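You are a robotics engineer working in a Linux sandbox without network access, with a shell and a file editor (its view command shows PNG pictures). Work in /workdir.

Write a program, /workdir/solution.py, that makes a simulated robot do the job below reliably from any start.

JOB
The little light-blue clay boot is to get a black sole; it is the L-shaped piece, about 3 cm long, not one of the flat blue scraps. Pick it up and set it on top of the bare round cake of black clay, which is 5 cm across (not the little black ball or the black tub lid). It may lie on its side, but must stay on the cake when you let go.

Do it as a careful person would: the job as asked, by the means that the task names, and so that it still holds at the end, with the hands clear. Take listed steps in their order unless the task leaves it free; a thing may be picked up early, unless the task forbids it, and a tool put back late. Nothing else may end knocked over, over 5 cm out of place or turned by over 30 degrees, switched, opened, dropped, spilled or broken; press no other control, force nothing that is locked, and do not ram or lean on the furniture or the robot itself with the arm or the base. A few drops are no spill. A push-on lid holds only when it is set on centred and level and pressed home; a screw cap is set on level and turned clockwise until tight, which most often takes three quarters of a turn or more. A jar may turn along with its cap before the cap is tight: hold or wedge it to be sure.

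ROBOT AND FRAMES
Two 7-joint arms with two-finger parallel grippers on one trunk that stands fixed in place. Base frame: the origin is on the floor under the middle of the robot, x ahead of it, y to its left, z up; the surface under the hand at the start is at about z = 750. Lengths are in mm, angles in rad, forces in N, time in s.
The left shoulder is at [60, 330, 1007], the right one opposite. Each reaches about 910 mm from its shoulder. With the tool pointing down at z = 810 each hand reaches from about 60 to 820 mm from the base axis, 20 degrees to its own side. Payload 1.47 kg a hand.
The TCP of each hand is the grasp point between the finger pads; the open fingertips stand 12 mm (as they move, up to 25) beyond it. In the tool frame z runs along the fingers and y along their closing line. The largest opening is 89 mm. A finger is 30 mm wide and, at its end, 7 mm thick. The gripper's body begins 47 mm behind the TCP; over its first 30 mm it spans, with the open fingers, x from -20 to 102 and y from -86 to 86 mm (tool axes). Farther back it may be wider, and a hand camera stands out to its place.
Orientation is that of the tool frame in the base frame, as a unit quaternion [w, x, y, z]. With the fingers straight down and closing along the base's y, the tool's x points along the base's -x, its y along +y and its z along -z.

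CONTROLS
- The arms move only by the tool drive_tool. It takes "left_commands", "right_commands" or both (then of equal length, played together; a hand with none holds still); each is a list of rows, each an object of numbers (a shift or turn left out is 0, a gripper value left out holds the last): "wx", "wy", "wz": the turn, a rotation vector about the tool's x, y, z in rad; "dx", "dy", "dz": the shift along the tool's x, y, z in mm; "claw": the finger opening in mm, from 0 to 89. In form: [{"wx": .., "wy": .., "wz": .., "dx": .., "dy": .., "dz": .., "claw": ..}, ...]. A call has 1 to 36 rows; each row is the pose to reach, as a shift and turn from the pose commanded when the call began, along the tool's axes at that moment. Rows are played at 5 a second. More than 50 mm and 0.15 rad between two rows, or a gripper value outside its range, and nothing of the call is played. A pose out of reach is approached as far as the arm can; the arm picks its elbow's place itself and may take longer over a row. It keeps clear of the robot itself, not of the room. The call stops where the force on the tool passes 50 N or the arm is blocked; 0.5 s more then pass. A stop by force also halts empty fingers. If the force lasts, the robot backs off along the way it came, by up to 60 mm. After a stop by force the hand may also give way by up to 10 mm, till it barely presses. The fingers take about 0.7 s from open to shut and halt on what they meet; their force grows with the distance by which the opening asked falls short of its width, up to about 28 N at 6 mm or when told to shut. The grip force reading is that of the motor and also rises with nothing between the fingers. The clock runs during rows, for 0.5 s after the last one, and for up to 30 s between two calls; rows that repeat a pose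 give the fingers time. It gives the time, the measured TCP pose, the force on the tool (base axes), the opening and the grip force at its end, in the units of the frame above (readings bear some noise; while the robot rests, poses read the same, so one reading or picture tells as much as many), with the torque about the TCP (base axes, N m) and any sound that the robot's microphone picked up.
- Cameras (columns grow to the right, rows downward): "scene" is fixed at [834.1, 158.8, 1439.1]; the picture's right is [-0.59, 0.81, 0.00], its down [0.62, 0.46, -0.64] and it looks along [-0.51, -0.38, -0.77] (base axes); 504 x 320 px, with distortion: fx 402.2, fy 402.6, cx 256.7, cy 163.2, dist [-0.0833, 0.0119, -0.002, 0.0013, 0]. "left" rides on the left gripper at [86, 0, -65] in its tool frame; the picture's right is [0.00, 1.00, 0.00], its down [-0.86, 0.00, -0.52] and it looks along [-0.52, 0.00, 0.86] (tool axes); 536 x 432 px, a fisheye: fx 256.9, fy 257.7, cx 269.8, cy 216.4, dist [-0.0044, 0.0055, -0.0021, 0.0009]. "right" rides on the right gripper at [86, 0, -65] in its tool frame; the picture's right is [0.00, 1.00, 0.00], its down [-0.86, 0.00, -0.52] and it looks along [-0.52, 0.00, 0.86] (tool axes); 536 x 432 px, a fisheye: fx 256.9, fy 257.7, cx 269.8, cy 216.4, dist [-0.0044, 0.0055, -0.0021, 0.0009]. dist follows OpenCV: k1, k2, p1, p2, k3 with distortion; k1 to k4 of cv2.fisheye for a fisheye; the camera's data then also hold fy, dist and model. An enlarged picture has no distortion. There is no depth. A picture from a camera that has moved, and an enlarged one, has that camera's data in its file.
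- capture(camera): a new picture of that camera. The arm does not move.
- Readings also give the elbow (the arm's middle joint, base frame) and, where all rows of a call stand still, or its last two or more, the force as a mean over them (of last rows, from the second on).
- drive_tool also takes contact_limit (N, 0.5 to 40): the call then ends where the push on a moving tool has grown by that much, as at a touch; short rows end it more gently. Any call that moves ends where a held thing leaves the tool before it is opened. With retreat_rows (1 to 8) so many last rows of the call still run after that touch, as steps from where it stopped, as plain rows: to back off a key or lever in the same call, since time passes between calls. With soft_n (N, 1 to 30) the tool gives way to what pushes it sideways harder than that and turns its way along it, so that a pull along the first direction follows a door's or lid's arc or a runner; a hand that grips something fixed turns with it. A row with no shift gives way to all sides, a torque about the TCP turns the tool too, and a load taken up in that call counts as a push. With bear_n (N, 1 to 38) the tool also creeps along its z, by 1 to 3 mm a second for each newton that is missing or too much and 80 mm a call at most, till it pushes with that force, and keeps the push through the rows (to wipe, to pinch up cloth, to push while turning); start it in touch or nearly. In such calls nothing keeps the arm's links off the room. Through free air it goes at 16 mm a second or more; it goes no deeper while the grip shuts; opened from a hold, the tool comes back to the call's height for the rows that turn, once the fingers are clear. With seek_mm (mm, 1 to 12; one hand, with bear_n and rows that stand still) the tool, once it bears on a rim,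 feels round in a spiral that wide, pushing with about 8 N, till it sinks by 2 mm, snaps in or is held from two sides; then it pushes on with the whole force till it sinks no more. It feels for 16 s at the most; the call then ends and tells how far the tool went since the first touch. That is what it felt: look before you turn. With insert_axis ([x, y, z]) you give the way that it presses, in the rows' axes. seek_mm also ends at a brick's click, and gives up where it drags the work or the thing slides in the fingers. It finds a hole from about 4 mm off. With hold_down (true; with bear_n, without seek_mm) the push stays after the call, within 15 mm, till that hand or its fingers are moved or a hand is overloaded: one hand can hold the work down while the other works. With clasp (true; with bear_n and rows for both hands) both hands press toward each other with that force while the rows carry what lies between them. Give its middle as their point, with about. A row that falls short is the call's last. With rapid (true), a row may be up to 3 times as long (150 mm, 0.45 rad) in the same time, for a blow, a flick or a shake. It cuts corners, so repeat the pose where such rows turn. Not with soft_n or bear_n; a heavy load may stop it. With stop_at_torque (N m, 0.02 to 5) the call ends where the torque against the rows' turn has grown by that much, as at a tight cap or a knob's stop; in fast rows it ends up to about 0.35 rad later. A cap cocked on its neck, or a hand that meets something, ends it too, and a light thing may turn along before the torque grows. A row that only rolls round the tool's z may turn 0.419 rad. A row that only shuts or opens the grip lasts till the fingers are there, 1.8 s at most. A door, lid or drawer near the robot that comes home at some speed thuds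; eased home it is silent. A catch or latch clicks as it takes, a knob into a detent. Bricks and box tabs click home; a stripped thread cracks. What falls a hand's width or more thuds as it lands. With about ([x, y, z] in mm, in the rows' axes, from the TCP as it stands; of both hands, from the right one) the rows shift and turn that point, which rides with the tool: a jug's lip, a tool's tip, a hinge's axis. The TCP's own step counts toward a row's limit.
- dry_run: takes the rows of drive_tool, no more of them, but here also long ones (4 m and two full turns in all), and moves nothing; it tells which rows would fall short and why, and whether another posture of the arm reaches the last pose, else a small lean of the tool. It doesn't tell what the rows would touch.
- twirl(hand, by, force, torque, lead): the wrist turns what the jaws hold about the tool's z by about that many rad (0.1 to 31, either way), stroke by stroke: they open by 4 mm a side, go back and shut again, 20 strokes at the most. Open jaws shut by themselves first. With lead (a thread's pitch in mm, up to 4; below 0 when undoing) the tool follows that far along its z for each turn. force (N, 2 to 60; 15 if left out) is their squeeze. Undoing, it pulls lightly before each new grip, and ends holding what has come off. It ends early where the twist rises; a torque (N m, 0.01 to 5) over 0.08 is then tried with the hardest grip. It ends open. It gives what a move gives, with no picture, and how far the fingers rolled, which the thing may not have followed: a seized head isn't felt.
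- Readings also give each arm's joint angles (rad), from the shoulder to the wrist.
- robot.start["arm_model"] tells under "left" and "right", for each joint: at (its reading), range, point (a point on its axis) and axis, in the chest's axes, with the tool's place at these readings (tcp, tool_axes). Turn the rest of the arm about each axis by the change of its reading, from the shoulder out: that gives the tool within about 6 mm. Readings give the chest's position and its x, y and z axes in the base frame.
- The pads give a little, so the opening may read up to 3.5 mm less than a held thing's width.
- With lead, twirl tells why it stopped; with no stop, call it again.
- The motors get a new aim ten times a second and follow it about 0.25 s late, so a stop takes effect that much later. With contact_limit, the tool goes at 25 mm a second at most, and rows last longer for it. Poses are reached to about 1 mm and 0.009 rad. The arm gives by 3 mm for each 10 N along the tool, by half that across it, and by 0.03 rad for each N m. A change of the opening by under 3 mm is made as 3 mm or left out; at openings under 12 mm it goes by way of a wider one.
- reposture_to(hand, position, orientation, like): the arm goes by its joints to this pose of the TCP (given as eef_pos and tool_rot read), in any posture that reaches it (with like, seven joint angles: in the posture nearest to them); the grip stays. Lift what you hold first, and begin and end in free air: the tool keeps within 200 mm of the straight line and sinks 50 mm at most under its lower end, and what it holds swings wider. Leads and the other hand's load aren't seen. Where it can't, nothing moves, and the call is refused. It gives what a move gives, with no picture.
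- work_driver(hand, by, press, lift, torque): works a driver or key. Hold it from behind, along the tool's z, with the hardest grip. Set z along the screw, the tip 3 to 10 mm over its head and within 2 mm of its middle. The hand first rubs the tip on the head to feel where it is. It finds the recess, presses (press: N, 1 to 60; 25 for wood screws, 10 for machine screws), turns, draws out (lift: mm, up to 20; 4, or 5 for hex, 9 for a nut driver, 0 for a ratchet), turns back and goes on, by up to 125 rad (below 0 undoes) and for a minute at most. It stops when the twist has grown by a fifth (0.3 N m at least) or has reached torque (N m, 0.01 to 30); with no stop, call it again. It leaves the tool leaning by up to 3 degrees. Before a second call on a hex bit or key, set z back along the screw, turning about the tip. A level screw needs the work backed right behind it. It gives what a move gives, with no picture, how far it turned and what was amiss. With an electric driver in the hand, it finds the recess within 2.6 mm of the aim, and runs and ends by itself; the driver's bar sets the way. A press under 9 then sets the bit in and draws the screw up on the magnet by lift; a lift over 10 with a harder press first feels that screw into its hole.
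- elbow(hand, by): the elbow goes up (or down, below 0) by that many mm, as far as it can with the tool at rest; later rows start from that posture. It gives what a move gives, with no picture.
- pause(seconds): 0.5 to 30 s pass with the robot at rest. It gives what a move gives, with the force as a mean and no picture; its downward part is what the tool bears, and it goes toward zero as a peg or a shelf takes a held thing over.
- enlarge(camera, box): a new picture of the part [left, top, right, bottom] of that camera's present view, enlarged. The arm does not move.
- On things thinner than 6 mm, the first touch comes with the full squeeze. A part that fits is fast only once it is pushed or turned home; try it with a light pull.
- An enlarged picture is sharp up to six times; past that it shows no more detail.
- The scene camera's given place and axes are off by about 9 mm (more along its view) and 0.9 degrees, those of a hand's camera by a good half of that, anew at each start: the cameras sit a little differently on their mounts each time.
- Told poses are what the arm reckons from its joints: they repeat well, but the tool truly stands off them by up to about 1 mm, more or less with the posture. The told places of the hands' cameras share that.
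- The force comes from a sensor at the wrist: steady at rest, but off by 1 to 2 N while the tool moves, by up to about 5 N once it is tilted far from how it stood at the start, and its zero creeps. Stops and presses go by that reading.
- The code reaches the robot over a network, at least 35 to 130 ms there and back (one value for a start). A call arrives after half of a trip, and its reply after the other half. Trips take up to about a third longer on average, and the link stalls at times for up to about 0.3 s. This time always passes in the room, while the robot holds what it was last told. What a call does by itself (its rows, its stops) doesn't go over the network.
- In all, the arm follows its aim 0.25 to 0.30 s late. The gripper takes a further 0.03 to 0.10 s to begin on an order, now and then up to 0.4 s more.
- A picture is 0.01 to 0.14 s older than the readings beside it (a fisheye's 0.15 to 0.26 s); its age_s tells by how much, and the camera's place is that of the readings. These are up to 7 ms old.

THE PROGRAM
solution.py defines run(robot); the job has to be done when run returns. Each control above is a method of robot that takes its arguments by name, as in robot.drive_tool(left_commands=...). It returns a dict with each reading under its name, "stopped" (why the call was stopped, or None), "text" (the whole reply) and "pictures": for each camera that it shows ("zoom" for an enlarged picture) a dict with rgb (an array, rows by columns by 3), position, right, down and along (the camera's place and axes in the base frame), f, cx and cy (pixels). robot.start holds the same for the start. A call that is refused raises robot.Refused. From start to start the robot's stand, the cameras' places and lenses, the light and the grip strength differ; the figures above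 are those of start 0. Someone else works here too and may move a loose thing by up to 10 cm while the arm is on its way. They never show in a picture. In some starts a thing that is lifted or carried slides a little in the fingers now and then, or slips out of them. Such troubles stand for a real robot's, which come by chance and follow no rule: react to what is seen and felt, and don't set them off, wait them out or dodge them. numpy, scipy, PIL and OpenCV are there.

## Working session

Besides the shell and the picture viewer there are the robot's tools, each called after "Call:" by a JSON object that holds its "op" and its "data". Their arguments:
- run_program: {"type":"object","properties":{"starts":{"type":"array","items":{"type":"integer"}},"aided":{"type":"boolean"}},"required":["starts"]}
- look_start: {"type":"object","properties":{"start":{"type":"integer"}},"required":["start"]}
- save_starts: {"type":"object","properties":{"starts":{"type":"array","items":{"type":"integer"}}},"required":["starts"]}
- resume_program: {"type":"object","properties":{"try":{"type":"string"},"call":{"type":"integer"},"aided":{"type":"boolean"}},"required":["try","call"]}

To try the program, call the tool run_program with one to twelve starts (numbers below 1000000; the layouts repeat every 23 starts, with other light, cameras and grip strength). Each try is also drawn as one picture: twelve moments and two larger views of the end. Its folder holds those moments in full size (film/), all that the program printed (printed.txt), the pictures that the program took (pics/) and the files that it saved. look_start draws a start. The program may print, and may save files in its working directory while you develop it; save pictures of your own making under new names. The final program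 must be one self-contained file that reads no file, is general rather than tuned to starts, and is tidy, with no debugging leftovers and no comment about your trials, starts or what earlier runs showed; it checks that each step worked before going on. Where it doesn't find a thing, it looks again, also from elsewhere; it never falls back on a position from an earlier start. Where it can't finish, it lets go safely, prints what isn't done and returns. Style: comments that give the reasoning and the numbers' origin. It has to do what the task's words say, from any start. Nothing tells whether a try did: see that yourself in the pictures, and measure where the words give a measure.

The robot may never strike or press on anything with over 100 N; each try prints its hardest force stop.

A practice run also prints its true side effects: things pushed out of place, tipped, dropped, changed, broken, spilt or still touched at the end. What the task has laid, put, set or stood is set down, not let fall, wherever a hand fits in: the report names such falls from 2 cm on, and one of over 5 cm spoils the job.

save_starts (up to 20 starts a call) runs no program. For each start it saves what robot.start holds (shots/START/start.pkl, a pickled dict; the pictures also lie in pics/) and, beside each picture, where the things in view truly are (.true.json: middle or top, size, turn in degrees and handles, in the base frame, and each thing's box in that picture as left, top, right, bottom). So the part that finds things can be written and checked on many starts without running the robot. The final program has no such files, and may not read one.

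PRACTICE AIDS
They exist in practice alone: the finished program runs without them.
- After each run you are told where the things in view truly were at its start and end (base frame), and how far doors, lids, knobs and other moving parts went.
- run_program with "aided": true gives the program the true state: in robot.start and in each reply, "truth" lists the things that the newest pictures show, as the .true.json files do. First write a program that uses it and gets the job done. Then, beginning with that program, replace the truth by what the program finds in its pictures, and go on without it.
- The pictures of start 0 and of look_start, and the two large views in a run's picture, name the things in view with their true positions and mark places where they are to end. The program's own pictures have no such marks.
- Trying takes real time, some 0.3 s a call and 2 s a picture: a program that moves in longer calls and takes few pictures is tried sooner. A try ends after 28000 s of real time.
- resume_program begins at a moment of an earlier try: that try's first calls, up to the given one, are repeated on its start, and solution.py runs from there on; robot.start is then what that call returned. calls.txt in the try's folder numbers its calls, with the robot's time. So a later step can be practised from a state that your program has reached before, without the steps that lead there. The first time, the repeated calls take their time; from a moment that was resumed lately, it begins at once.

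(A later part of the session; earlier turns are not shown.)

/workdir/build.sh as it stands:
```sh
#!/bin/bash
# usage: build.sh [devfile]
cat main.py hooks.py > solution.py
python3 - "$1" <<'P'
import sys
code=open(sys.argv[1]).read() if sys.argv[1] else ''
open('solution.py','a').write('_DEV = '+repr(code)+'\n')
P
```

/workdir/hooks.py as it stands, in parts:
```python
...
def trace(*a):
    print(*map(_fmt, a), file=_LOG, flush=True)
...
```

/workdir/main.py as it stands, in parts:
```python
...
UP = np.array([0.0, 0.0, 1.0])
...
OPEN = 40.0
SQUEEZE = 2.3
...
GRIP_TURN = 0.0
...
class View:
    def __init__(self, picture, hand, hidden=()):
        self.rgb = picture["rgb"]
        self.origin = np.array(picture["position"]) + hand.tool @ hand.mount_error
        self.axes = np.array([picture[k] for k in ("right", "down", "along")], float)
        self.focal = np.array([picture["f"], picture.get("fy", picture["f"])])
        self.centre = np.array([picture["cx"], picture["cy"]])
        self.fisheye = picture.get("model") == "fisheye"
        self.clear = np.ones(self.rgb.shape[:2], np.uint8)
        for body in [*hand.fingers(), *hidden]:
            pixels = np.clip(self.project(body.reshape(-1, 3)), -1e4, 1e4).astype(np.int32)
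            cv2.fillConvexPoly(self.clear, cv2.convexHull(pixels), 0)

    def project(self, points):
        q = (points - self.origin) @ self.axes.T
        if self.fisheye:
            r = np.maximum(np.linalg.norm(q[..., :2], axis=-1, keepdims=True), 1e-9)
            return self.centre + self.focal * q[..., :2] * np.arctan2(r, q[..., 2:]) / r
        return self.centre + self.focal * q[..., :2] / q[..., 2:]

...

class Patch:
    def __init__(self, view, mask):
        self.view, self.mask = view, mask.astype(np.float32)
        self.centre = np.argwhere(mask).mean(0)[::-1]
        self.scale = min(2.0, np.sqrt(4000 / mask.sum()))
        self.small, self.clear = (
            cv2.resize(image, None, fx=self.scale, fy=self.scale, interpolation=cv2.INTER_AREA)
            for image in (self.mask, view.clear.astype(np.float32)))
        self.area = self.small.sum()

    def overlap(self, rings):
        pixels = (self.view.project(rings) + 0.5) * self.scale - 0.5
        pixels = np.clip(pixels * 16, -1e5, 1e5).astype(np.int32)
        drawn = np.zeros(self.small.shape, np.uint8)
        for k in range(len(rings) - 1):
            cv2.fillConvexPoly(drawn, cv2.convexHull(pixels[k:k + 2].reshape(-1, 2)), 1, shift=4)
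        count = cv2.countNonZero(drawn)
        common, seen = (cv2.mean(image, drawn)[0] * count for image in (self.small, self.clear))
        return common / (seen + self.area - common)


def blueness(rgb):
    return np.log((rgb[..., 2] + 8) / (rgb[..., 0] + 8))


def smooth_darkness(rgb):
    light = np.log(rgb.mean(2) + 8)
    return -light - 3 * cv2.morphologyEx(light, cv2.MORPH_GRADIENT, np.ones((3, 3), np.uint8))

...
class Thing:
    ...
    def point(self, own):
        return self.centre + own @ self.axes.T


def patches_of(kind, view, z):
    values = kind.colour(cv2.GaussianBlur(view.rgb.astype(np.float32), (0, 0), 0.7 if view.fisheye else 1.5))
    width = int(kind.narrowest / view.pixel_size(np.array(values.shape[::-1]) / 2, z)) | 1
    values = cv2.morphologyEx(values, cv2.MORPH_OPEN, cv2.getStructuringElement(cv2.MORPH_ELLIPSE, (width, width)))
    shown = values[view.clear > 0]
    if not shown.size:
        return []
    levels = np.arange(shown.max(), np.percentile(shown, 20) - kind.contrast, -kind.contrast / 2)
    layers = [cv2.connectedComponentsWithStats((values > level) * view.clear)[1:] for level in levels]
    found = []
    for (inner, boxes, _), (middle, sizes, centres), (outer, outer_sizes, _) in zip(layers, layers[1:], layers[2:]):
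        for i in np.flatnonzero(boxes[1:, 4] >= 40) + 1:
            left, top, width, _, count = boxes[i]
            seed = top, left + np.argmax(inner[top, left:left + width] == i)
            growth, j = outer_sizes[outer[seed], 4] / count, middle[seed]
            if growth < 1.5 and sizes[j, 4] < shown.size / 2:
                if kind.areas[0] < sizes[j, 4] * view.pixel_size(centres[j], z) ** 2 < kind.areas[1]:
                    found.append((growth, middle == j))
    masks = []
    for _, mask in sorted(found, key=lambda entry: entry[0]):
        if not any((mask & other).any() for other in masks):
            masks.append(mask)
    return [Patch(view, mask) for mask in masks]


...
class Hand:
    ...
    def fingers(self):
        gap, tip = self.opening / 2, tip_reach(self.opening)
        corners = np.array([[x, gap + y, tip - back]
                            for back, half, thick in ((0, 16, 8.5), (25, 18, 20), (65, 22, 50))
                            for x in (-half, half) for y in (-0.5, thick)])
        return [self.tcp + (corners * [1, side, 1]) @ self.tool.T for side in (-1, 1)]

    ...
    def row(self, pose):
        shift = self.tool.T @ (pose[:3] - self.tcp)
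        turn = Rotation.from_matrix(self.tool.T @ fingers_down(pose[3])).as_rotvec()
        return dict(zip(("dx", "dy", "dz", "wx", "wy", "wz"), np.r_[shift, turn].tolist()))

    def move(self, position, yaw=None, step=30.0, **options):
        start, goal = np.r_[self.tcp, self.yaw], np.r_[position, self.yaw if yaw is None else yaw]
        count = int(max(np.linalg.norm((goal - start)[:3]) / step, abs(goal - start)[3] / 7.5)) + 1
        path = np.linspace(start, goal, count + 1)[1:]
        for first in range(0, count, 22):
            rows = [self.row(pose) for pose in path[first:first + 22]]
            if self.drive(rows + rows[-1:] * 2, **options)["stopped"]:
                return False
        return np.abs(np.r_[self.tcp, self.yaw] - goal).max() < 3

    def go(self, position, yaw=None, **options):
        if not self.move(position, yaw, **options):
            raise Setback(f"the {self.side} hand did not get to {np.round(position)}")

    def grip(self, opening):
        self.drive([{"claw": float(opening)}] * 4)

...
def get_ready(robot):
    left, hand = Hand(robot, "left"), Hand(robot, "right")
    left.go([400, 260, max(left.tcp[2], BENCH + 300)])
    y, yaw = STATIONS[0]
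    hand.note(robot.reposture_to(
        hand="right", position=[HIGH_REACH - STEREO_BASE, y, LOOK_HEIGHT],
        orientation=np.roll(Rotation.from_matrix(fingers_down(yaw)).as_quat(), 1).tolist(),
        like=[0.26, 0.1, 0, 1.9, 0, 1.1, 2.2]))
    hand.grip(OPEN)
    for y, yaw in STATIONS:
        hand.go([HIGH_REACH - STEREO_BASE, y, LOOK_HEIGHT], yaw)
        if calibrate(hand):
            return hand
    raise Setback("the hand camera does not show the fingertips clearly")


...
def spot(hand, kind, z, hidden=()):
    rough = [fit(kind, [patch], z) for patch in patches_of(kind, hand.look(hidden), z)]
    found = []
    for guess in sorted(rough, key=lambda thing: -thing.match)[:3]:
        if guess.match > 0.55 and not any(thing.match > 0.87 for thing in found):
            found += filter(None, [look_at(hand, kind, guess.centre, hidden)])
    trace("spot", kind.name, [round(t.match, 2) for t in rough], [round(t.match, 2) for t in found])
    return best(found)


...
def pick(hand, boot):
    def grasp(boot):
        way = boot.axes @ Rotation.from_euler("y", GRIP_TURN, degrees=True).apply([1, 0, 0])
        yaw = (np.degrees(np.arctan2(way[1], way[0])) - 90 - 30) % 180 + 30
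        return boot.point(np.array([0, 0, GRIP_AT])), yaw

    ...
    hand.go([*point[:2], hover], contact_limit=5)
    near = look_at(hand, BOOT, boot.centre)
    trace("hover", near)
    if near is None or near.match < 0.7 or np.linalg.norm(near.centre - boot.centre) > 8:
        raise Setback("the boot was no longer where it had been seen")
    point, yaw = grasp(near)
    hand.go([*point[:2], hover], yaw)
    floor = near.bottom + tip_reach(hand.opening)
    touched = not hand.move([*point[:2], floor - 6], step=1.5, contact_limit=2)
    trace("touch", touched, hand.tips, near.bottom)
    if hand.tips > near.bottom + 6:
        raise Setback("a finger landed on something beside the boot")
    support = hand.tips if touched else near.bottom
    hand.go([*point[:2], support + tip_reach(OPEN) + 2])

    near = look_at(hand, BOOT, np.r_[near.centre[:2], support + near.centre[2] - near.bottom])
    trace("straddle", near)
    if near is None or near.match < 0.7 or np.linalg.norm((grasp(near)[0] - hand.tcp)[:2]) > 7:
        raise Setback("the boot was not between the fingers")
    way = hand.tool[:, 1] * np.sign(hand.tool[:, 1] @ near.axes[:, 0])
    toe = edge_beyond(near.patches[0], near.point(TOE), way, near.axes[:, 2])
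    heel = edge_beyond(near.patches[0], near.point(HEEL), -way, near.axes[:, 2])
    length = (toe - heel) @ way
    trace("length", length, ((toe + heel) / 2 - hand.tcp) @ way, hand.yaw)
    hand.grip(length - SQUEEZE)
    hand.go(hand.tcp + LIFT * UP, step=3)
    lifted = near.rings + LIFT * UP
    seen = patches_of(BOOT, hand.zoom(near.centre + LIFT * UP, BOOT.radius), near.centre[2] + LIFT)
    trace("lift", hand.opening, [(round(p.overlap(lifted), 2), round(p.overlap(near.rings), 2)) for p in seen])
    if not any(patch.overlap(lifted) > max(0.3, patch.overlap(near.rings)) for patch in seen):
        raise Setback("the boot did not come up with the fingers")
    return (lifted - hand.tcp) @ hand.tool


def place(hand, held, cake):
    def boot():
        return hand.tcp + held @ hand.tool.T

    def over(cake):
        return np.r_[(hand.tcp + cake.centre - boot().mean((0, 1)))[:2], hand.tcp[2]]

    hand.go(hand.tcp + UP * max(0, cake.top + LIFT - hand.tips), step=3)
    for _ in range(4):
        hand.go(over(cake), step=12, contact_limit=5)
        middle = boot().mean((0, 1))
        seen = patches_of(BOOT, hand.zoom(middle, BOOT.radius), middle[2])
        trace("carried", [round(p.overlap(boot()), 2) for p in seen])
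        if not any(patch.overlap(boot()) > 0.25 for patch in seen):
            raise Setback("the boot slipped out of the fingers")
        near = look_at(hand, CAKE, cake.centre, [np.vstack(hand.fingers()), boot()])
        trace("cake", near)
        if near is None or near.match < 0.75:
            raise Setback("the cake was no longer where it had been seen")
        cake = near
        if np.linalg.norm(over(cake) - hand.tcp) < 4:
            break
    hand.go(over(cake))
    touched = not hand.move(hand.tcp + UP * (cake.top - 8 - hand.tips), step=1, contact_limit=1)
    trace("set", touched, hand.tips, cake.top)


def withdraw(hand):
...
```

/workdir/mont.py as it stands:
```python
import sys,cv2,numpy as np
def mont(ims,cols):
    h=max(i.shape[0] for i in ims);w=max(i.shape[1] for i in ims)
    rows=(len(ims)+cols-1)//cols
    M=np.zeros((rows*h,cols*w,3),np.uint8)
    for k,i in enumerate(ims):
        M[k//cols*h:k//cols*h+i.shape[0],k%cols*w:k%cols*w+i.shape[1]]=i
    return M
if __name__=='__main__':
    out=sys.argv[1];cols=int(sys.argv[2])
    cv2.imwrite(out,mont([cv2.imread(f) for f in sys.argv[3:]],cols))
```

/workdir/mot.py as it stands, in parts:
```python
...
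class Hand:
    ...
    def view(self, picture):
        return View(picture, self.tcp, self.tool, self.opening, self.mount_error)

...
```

```bash
cd /workdir
cat runs/011_start16/log.txt; echo; cat runs/011_start17/log.txt; python3 - <<'E'
import glob,cv2
from mont import mont
fs=sorted(glob.glob('runs/011_start16/pics/*_zoom.png'))
cv2.imwrite('v/a.png',mont([cv2.resize(cv2.imread(f),(250,250),interpolation=cv2.INTER_AREA) for f in fs],7))
E
```

```text
   TRUTH smooth clay boot [663.0, -239.0, 783.0] 789.00
   TRUTH black clay lump [530.0, -210.0, 764.0] 775.00
calib [-3.7, 2.8, 7.3] 0.81
spot boot [(0.51), (0.84), (0.65), (0.41), (0.9), (0.83)] [(0.95)]
stereo None
spot boot [(0.89), (0.62), (0.55)] [(0.91)]
stereo boot [661.9, -229.0, 787.4, 162.7, 3.2, 90.2] m=0.904 bot=782.0 err=[-1.1, 10.0, 4.4]
spot cake [(0.88), (0.56), (0.18), (0.22), (0.32), (0.73), (0.29), (0.65), (0.45)] [(0.95)]
stereo cake [531.4, -208.4, 763.9, 0.0, 0.0, 0.0] m=0.966 bot=752.9 err=[1.4, 1.6, -0.1]
hover boot [662.4, -235.2, 787.4, 159.7, -2.8, 94.5] m=0.906 bot=780.3 err=[-0.6, 3.8, 4.4]
   stop stopped in row 3 (right hand): the force on the tool changed 39.10
touch True 778.04 780.33
straddle boot [662.8, -235.1, 785.1, 159.6, -3.5, 93.1] m=0.930 bot=778.2 err=[-0.2, 3.9, 2.1]
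length 24.35 -0.43 69.89
   TRUTH smooth clay boot [663.0, -240.0, 783.0] 790.00
   TRUTH smooth clay boot [663.0, -239.0, 796.0] 802.00
lift 21.60 [((0.3), (0.1))]
   TRUTH smooth clay boot [666.0, -240.0, 783.0] 789.00
spot boot [(0.85), (0.84), (0.39), (0.8)] [(0.81), (0.92)]
stereo boot [665.7, -231.2, 784.5, 163.9, 3.2, 92.2] m=0.918 bot=778.8 err=[-0.3, 8.8, 1.5]
spot cake [(0.88), (0.16), (0.26), (0.59), (0.31), (0.7), (0.67), (0.48), (0.31)] [(0.95)]
stereo cake [531.3, -208.9, 765.0, 0.0, 0.0, 0.0] m=0.964 bot=754.0 err=[1.3, 1.1, 1.0]
hover boot [664.8, -233.8, 784.5, 162.6, -2.0, 93.6] m=0.933 bot=777.7 err=[-1.2, 6.2, 1.5]
   stop stopped in row 23 (right hand): the force on the tool change 73.10
touch True 778.04 777.71
straddle boot [664.7, -234.4, 784.8, 163.1, -4.5, 91.9] m=0.931 bot=778.0 err=[-1.3, 5.6, 1.8]
length 23.64 -0.77 72.75
   TRUTH smooth clay boot [665.0, -240.0, 783.0] 789.00
   TRUTH smooth clay boot [665.0, -240.0, 795.0] 801.00
lift 21.60 [((0.0), (0.0)), ((0.84), (0.3))]
   TRUTH smooth clay boot [529.0, -211.0, 796.0] 802.00
carried [(0.85)]
cake cake [530.5, -209.4, 765.2, 0.0, 0.0, 0.0] m=0.978 bot=754.2 err=[0.5, 0.6, 1.2]
   TRUTH smooth clay boot [527.0, -211.0, 796.0] 802.00
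   TRUTH smooth clay boot [528.0, -211.0, 780.0] 786.00
   TRUTH black clay lump [530.0, -210.0, 763.0] 775.00
   stop stopped in row 20 (right hand): the force on the tool change 91.70
set True 772.88 776.22
   TRUTH smooth clay boot [530.0, -213.0, 780.0] 786.00
   TRUTH black clay lump [530.0, -209.0, 764.0] 775.00
spot boot [(0.84), (0.43), (0.71), (0.71)] [(0.81), (0.91)]
stereo boot [531.7, -205.7, 778.9, 149.0, 0.4, 95.8] m=0.915 bot=772.1 err=[1.7, 7.3, -1.1]
spot cake [(0.83), (0.16), (0.21), (0.29), (0.66), (0.75), (0.54), (0.69), (0.28), (0.64)] [(0.92)]
stereo cake [531.0, -207.4, 764.0, 0.0, 0.0, 0.0] m=0.918 bot=753.0 err=[1.0, 1.6, -0.0]

   TRUTH smooth clay boot [663.0, -189.0, 783.0] 789.00
   TRUTH black clay lump [530.0, -160.0, 764.0] 775.00
calib [5.7, -4.9, -10.1] 0.83
spot boot [(0.89), (0.43), (0.63), (0.82)] [(0.92)]
stereo boot [664.3, -183.5, 782.2, 158.9, 4.3, 94.3] m=0.946 bot=776.3 err=[1.3, 5.5, -0.8]
spot cake [(0.9), (0.79), (0.46), (0.62), (0.26)] [(0.96)]
stereo cake [530.2, -161.4, 766.0, 0.0, 0.0, 0.0] m=0.970 bot=755.0 err=[0.2, -1.4, 2.0]
hover boot [663.8, -182.2, 782.2, 157.4, -0.2, 92.7] m=0.936 bot=775.8 err=[0.8, 6.8, -0.8]
   stop stopped in row 22 (right hand): the force on the tool change 31.00
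touch True 778.36 775.83
straddle boot [662.8, -184.4, 784.7, 159.3, -6.0, 91.6] m=0.921 bot=777.7 err=[-0.2, 4.6, 1.7]
length 24.37 -1.20 67.32
   TRUTH smooth clay boot [662.0, -189.0, 783.0] 790.00
   TRUTH smooth clay boot [662.0, -189.0, 795.0] 802.00
lift 22.10 [((0.89), (0.25))]
   TRUTH smooth clay boot [527.0, -162.0, 796.0] 802.00
carried [(0.87)]
cake cake [530.3, -160.7, 766.2, 0.0, 0.0, 0.0] m=0.975 bot=755.2 err=[0.3, -0.7, 2.2]
   TRUTH smooth clay boot [527.0, -161.0, 796.0] 802.00
   TRUTH smooth clay boot [527.0, -162.0, 780.0] 786.00
   stop stopped in row 20 (right hand): the force on the tool change 49.70
set True 773.28 777.24
   TRUTH smooth clay boot [526.0, -160.0, 780.0] 786.00
   TRUTH black clay lump [531.0, -156.0, 764.0] 775.00
spot boot [(0.88), (0.43), (0.71), (0.83), (0.47)] [(0.8), (0.9)]
stereo boot [528.7, -155.7, 781.5, 133.9, 0.7, 95.2] m=0.926 bot=774.8 err=[2.7, 4.3, 1.5]
spot cake [(0.8), (0.66), (0.16), (0.18), (0.6), (0.31)] [(0.78), (0.91)]
stereo cake [532.0, -156.8, 764.9, 0.0, 0.0, 0.0] m=0.923 bot=753.9 err=[1.0, -0.8, 0.9]
```

View /workdir/v/a.png

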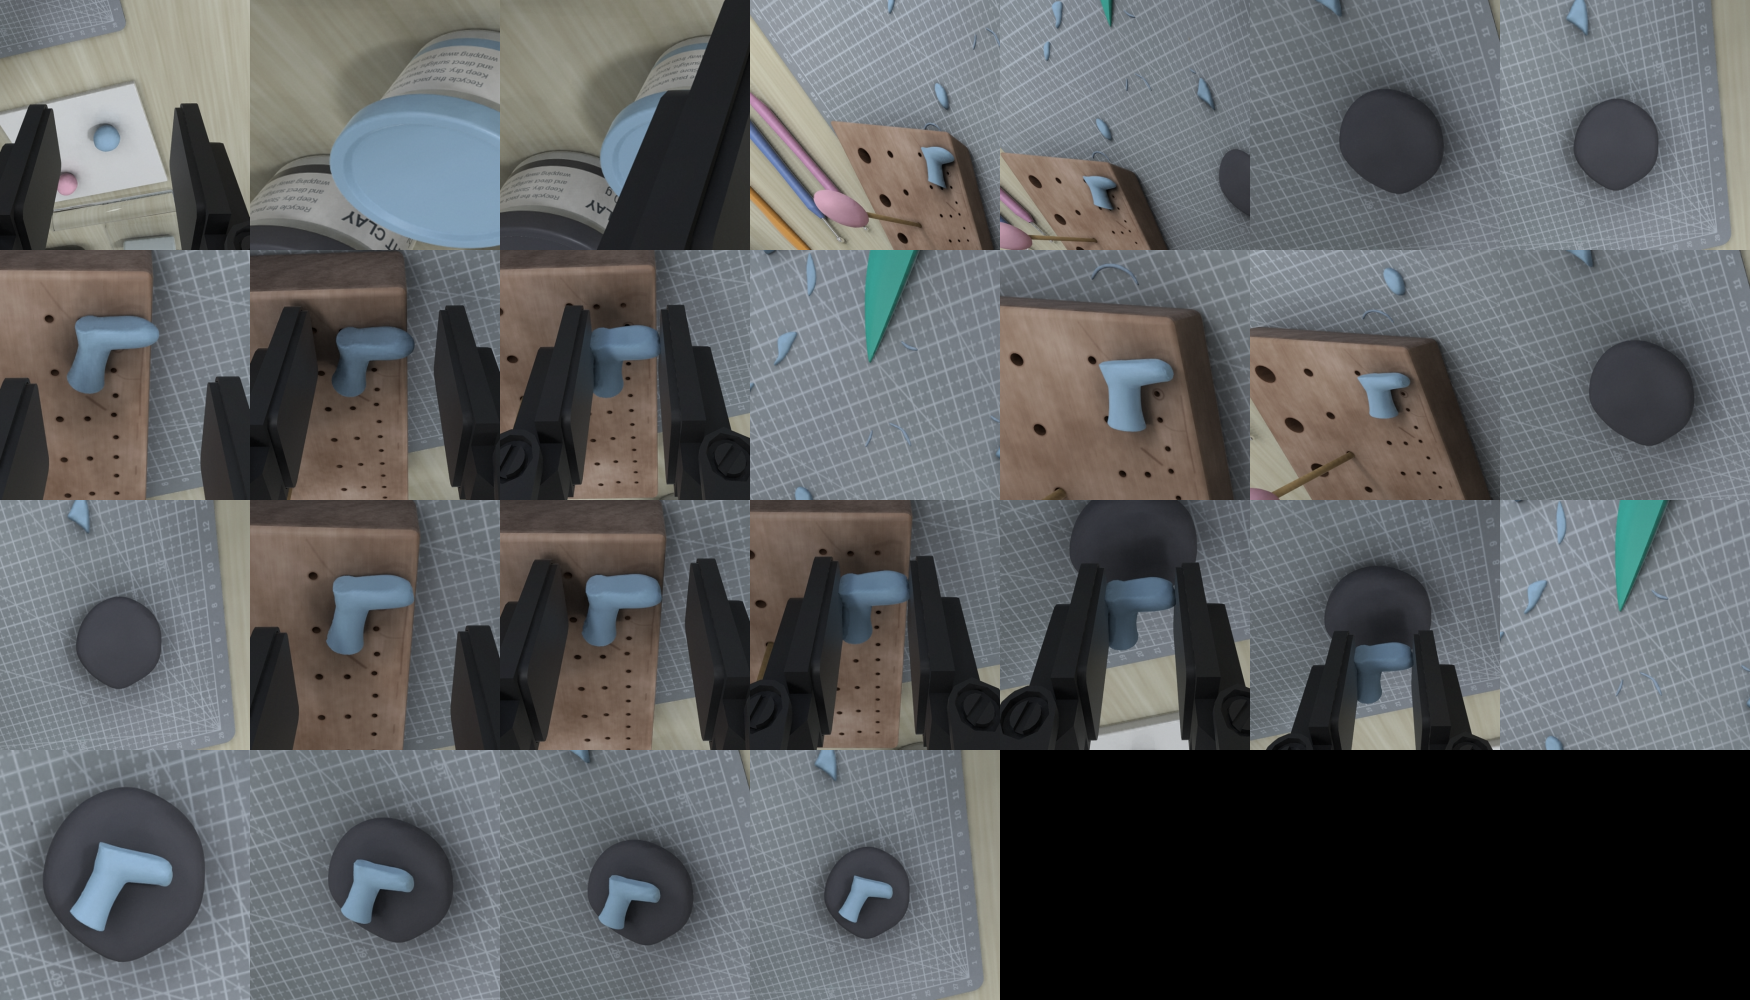

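```bash
cd /workdir && cat > ed.py <<'E'
def edit(path,pairs):
    s=open(path).read()
    for a,b in pairs:
        assert s.count(a)==1,(s.count(a),a)
        s=s.replace(a,b)
    open(path,'w').write(s)
def between(path,a,b,new):
    s=open(path).read(); i=s.index(a); j=s.index(b,i) if b else len(s)
    open(path,'w').write(s[:i]+new+s[j:])
E
python3 - <<'E'
from ed import *
edit('main.py',[
('''        self.clear = np.ones(self.rgb.shape[:2], np.uint8)
        for body in [*hand.fingers(), *hidden]:
            pixels = np.clip(self.project(body.reshape(-1, 3)), -1e4, 1e4).astype(np.int32)
            cv2.fillConvexPoly(self.clear, cv2.convexHull(pixels), 0)
''','''        self.hidden = self.cover(hidden)
        self.clear = 1 - (self.hidden | self.cover(hand.fingers()))

    def cover(self, bodies):
        mask = np.zeros(self.rgb.shape[:2], np.uint8)
        for body in bodies:
            pixels = np.clip(self.project(body.reshape(-1, 3)), -1e4, 1e4).astype(np.int32)
            cv2.fillConvexPoly(mask, cv2.convexHull(pixels), 1)
        return mask
'''),
('''    masks = []
    for _, mask in sorted(found, key=lambda entry: entry[0]):
        if not any((mask & other).any() for other in masks):
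''','''    masks = []
    for _, mask in sorted(found, key=lambda entry: entry[0]):
        if all((mask & other).sum() < 0.7 * (mask | other).sum() for other in masks):
'''),
('''    for _, mask in sorted(found''','''    for _, mask in sorted(found'''),
('''        if guess.match > 0.55 and not any(thing.match > 0.87 for thing in found):''','''        if guess.match > 0.6 and not any(thing.match > 0.87 for thing in found):'''),
('''        for first in range(0, count, 22):
            rows = [self.row(pose) for pose in path[first:first + 22]]
''','''        per_call = 34 if abs(goal - start)[3] < 160 else 20
        for first in range(0, count, per_call):
            rows = [self.row(pose) for pose in path[first:first + per_call]]
'''),
('''floor - 6], step=1.5''','''floor - 9], step=1.5'''),
('''    if hand.tips > near.bottom + 6:''','''    if hand.tips > near.bottom + 8:'''),
('''(grasp(near)[0] - hand.tcp)[:2]) > 7:''','''(grasp(near)[0] - hand.tcp)[:2]) > 9:'''),
('''    hand.grip(length - SQUEEZE)
''','''    point = grasp(near)[0]
    point += way * (((toe + heel) / 2 - point) @ way)
    hand.go([*point[:2], hand.tcp[2]], step=3)
    hand.grip(length - SQUEEZE)
'''),
('''    hand.go(over(cake))
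    touched = not hand.move(hand.tcp + UP * (cake.top - 8 - hand.tips), step=1, contact_limit=1)
    trace("set", touched, hand.tips, cake.top)
''','''    hand.go(over(cake))
    touched = not hand.move(hand.tcp + UP * (cake.top - 9 - hand.tips), step=0.7, contact_limit=1)
    trace("set", touched, hand.tips, cake.top)
    hand.go(hand.tcp + 2 * UP, step=1)
'''),
('''    hand.grip(OPEN)
    hand.move(hand.tcp + 30 * UP, step=6)
''','''    hand.grip(OPEN)
    hand.move(hand.tcp + 30 * UP, step=6)
'''),
])
between('main.py','class Patch:','def blueness','''class Patch:
    BORDER = 50

    def __init__(self, view, mask):
        self.view, self.mask = view, mask.astype(np.float32)
        self.centre = np.argwhere(mask).mean(0)[::-1]
        self.scale = min(2.0, np.sqrt(4000 / mask.sum()))
        small, hidden = (
            np.pad(cv2.resize(image, None, fx=self.scale, fy=self.scale, interpolation=cv2.INTER_AREA), self.BORDER)
            for image in (self.mask, view.hidden.astype(np.float32)))
        left, top, width, height = cv2.boundingRect((small > 0).astype(np.uint8))
        window = np.s_[top - self.BORDER:top + height + self.BORDER, left - self.BORDER:left + width + self.BORDER]
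        self.small, self.hidden = small[window].copy(), hidden[window].copy()
        self.corner = np.array([left, top]) - 2 * self.BORDER
        self.area = self.small.sum()

    def overlap(self, rings):
        pixels = (self.view.project(rings) + 0.5) * self.scale - 0.5 - self.corner
        pixels = np.clip(pixels * 16, -1e5, 1e5).astype(np.int32)
        drawn = np.zeros(self.small.shape, np.uint8)
        for k in range(len(rings) - 1):
            cv2.fillConvexPoly(drawn, cv2.convexHull(pixels[k:k + 2].reshape(-1, 2)), 1, shift=4)
        count = cv2.countNonZero(drawn)
        common, excused = (cv2.mean(image, drawn)[0] * count for image in (self.small, self.hidden))
        return common / (count - excused + self.area - common)


''')
E
cat > dev_a.py <<'E'
import numpy as np
k=int(robot.start['left_eef_pos'][2]*10+robot.start['right_eef_pos'][0]*10)
globals()['GRIP_TURN']=[-5,0,6][k%3]
globals()['SQUEEZE']=[1.2,1.7][k//3%2]
trace('PARAM',GRIP_TURN,SQUEEZE)
E
cat > lg.py <<'E'
import sys,glob,re
for d in sorted(glob.glob(f'runs/{sys.argv[1]}_start*'),key=lambda d:int(d.split('start')[1])):
    L=open(d+'/log.txt').read().splitlines()
    pat=sys.argv[2] if len(sys.argv)>2 else 'PARAM|length|lift|carried|set '
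    print(d.split('start')[1],' | '.join(re.sub(r'\((\d[\d.]*)\)',r'\1',l).strip() for l in L if re.search(pat,l)))
E
./build.sh dev_a.py
```

```text
(no output)
```

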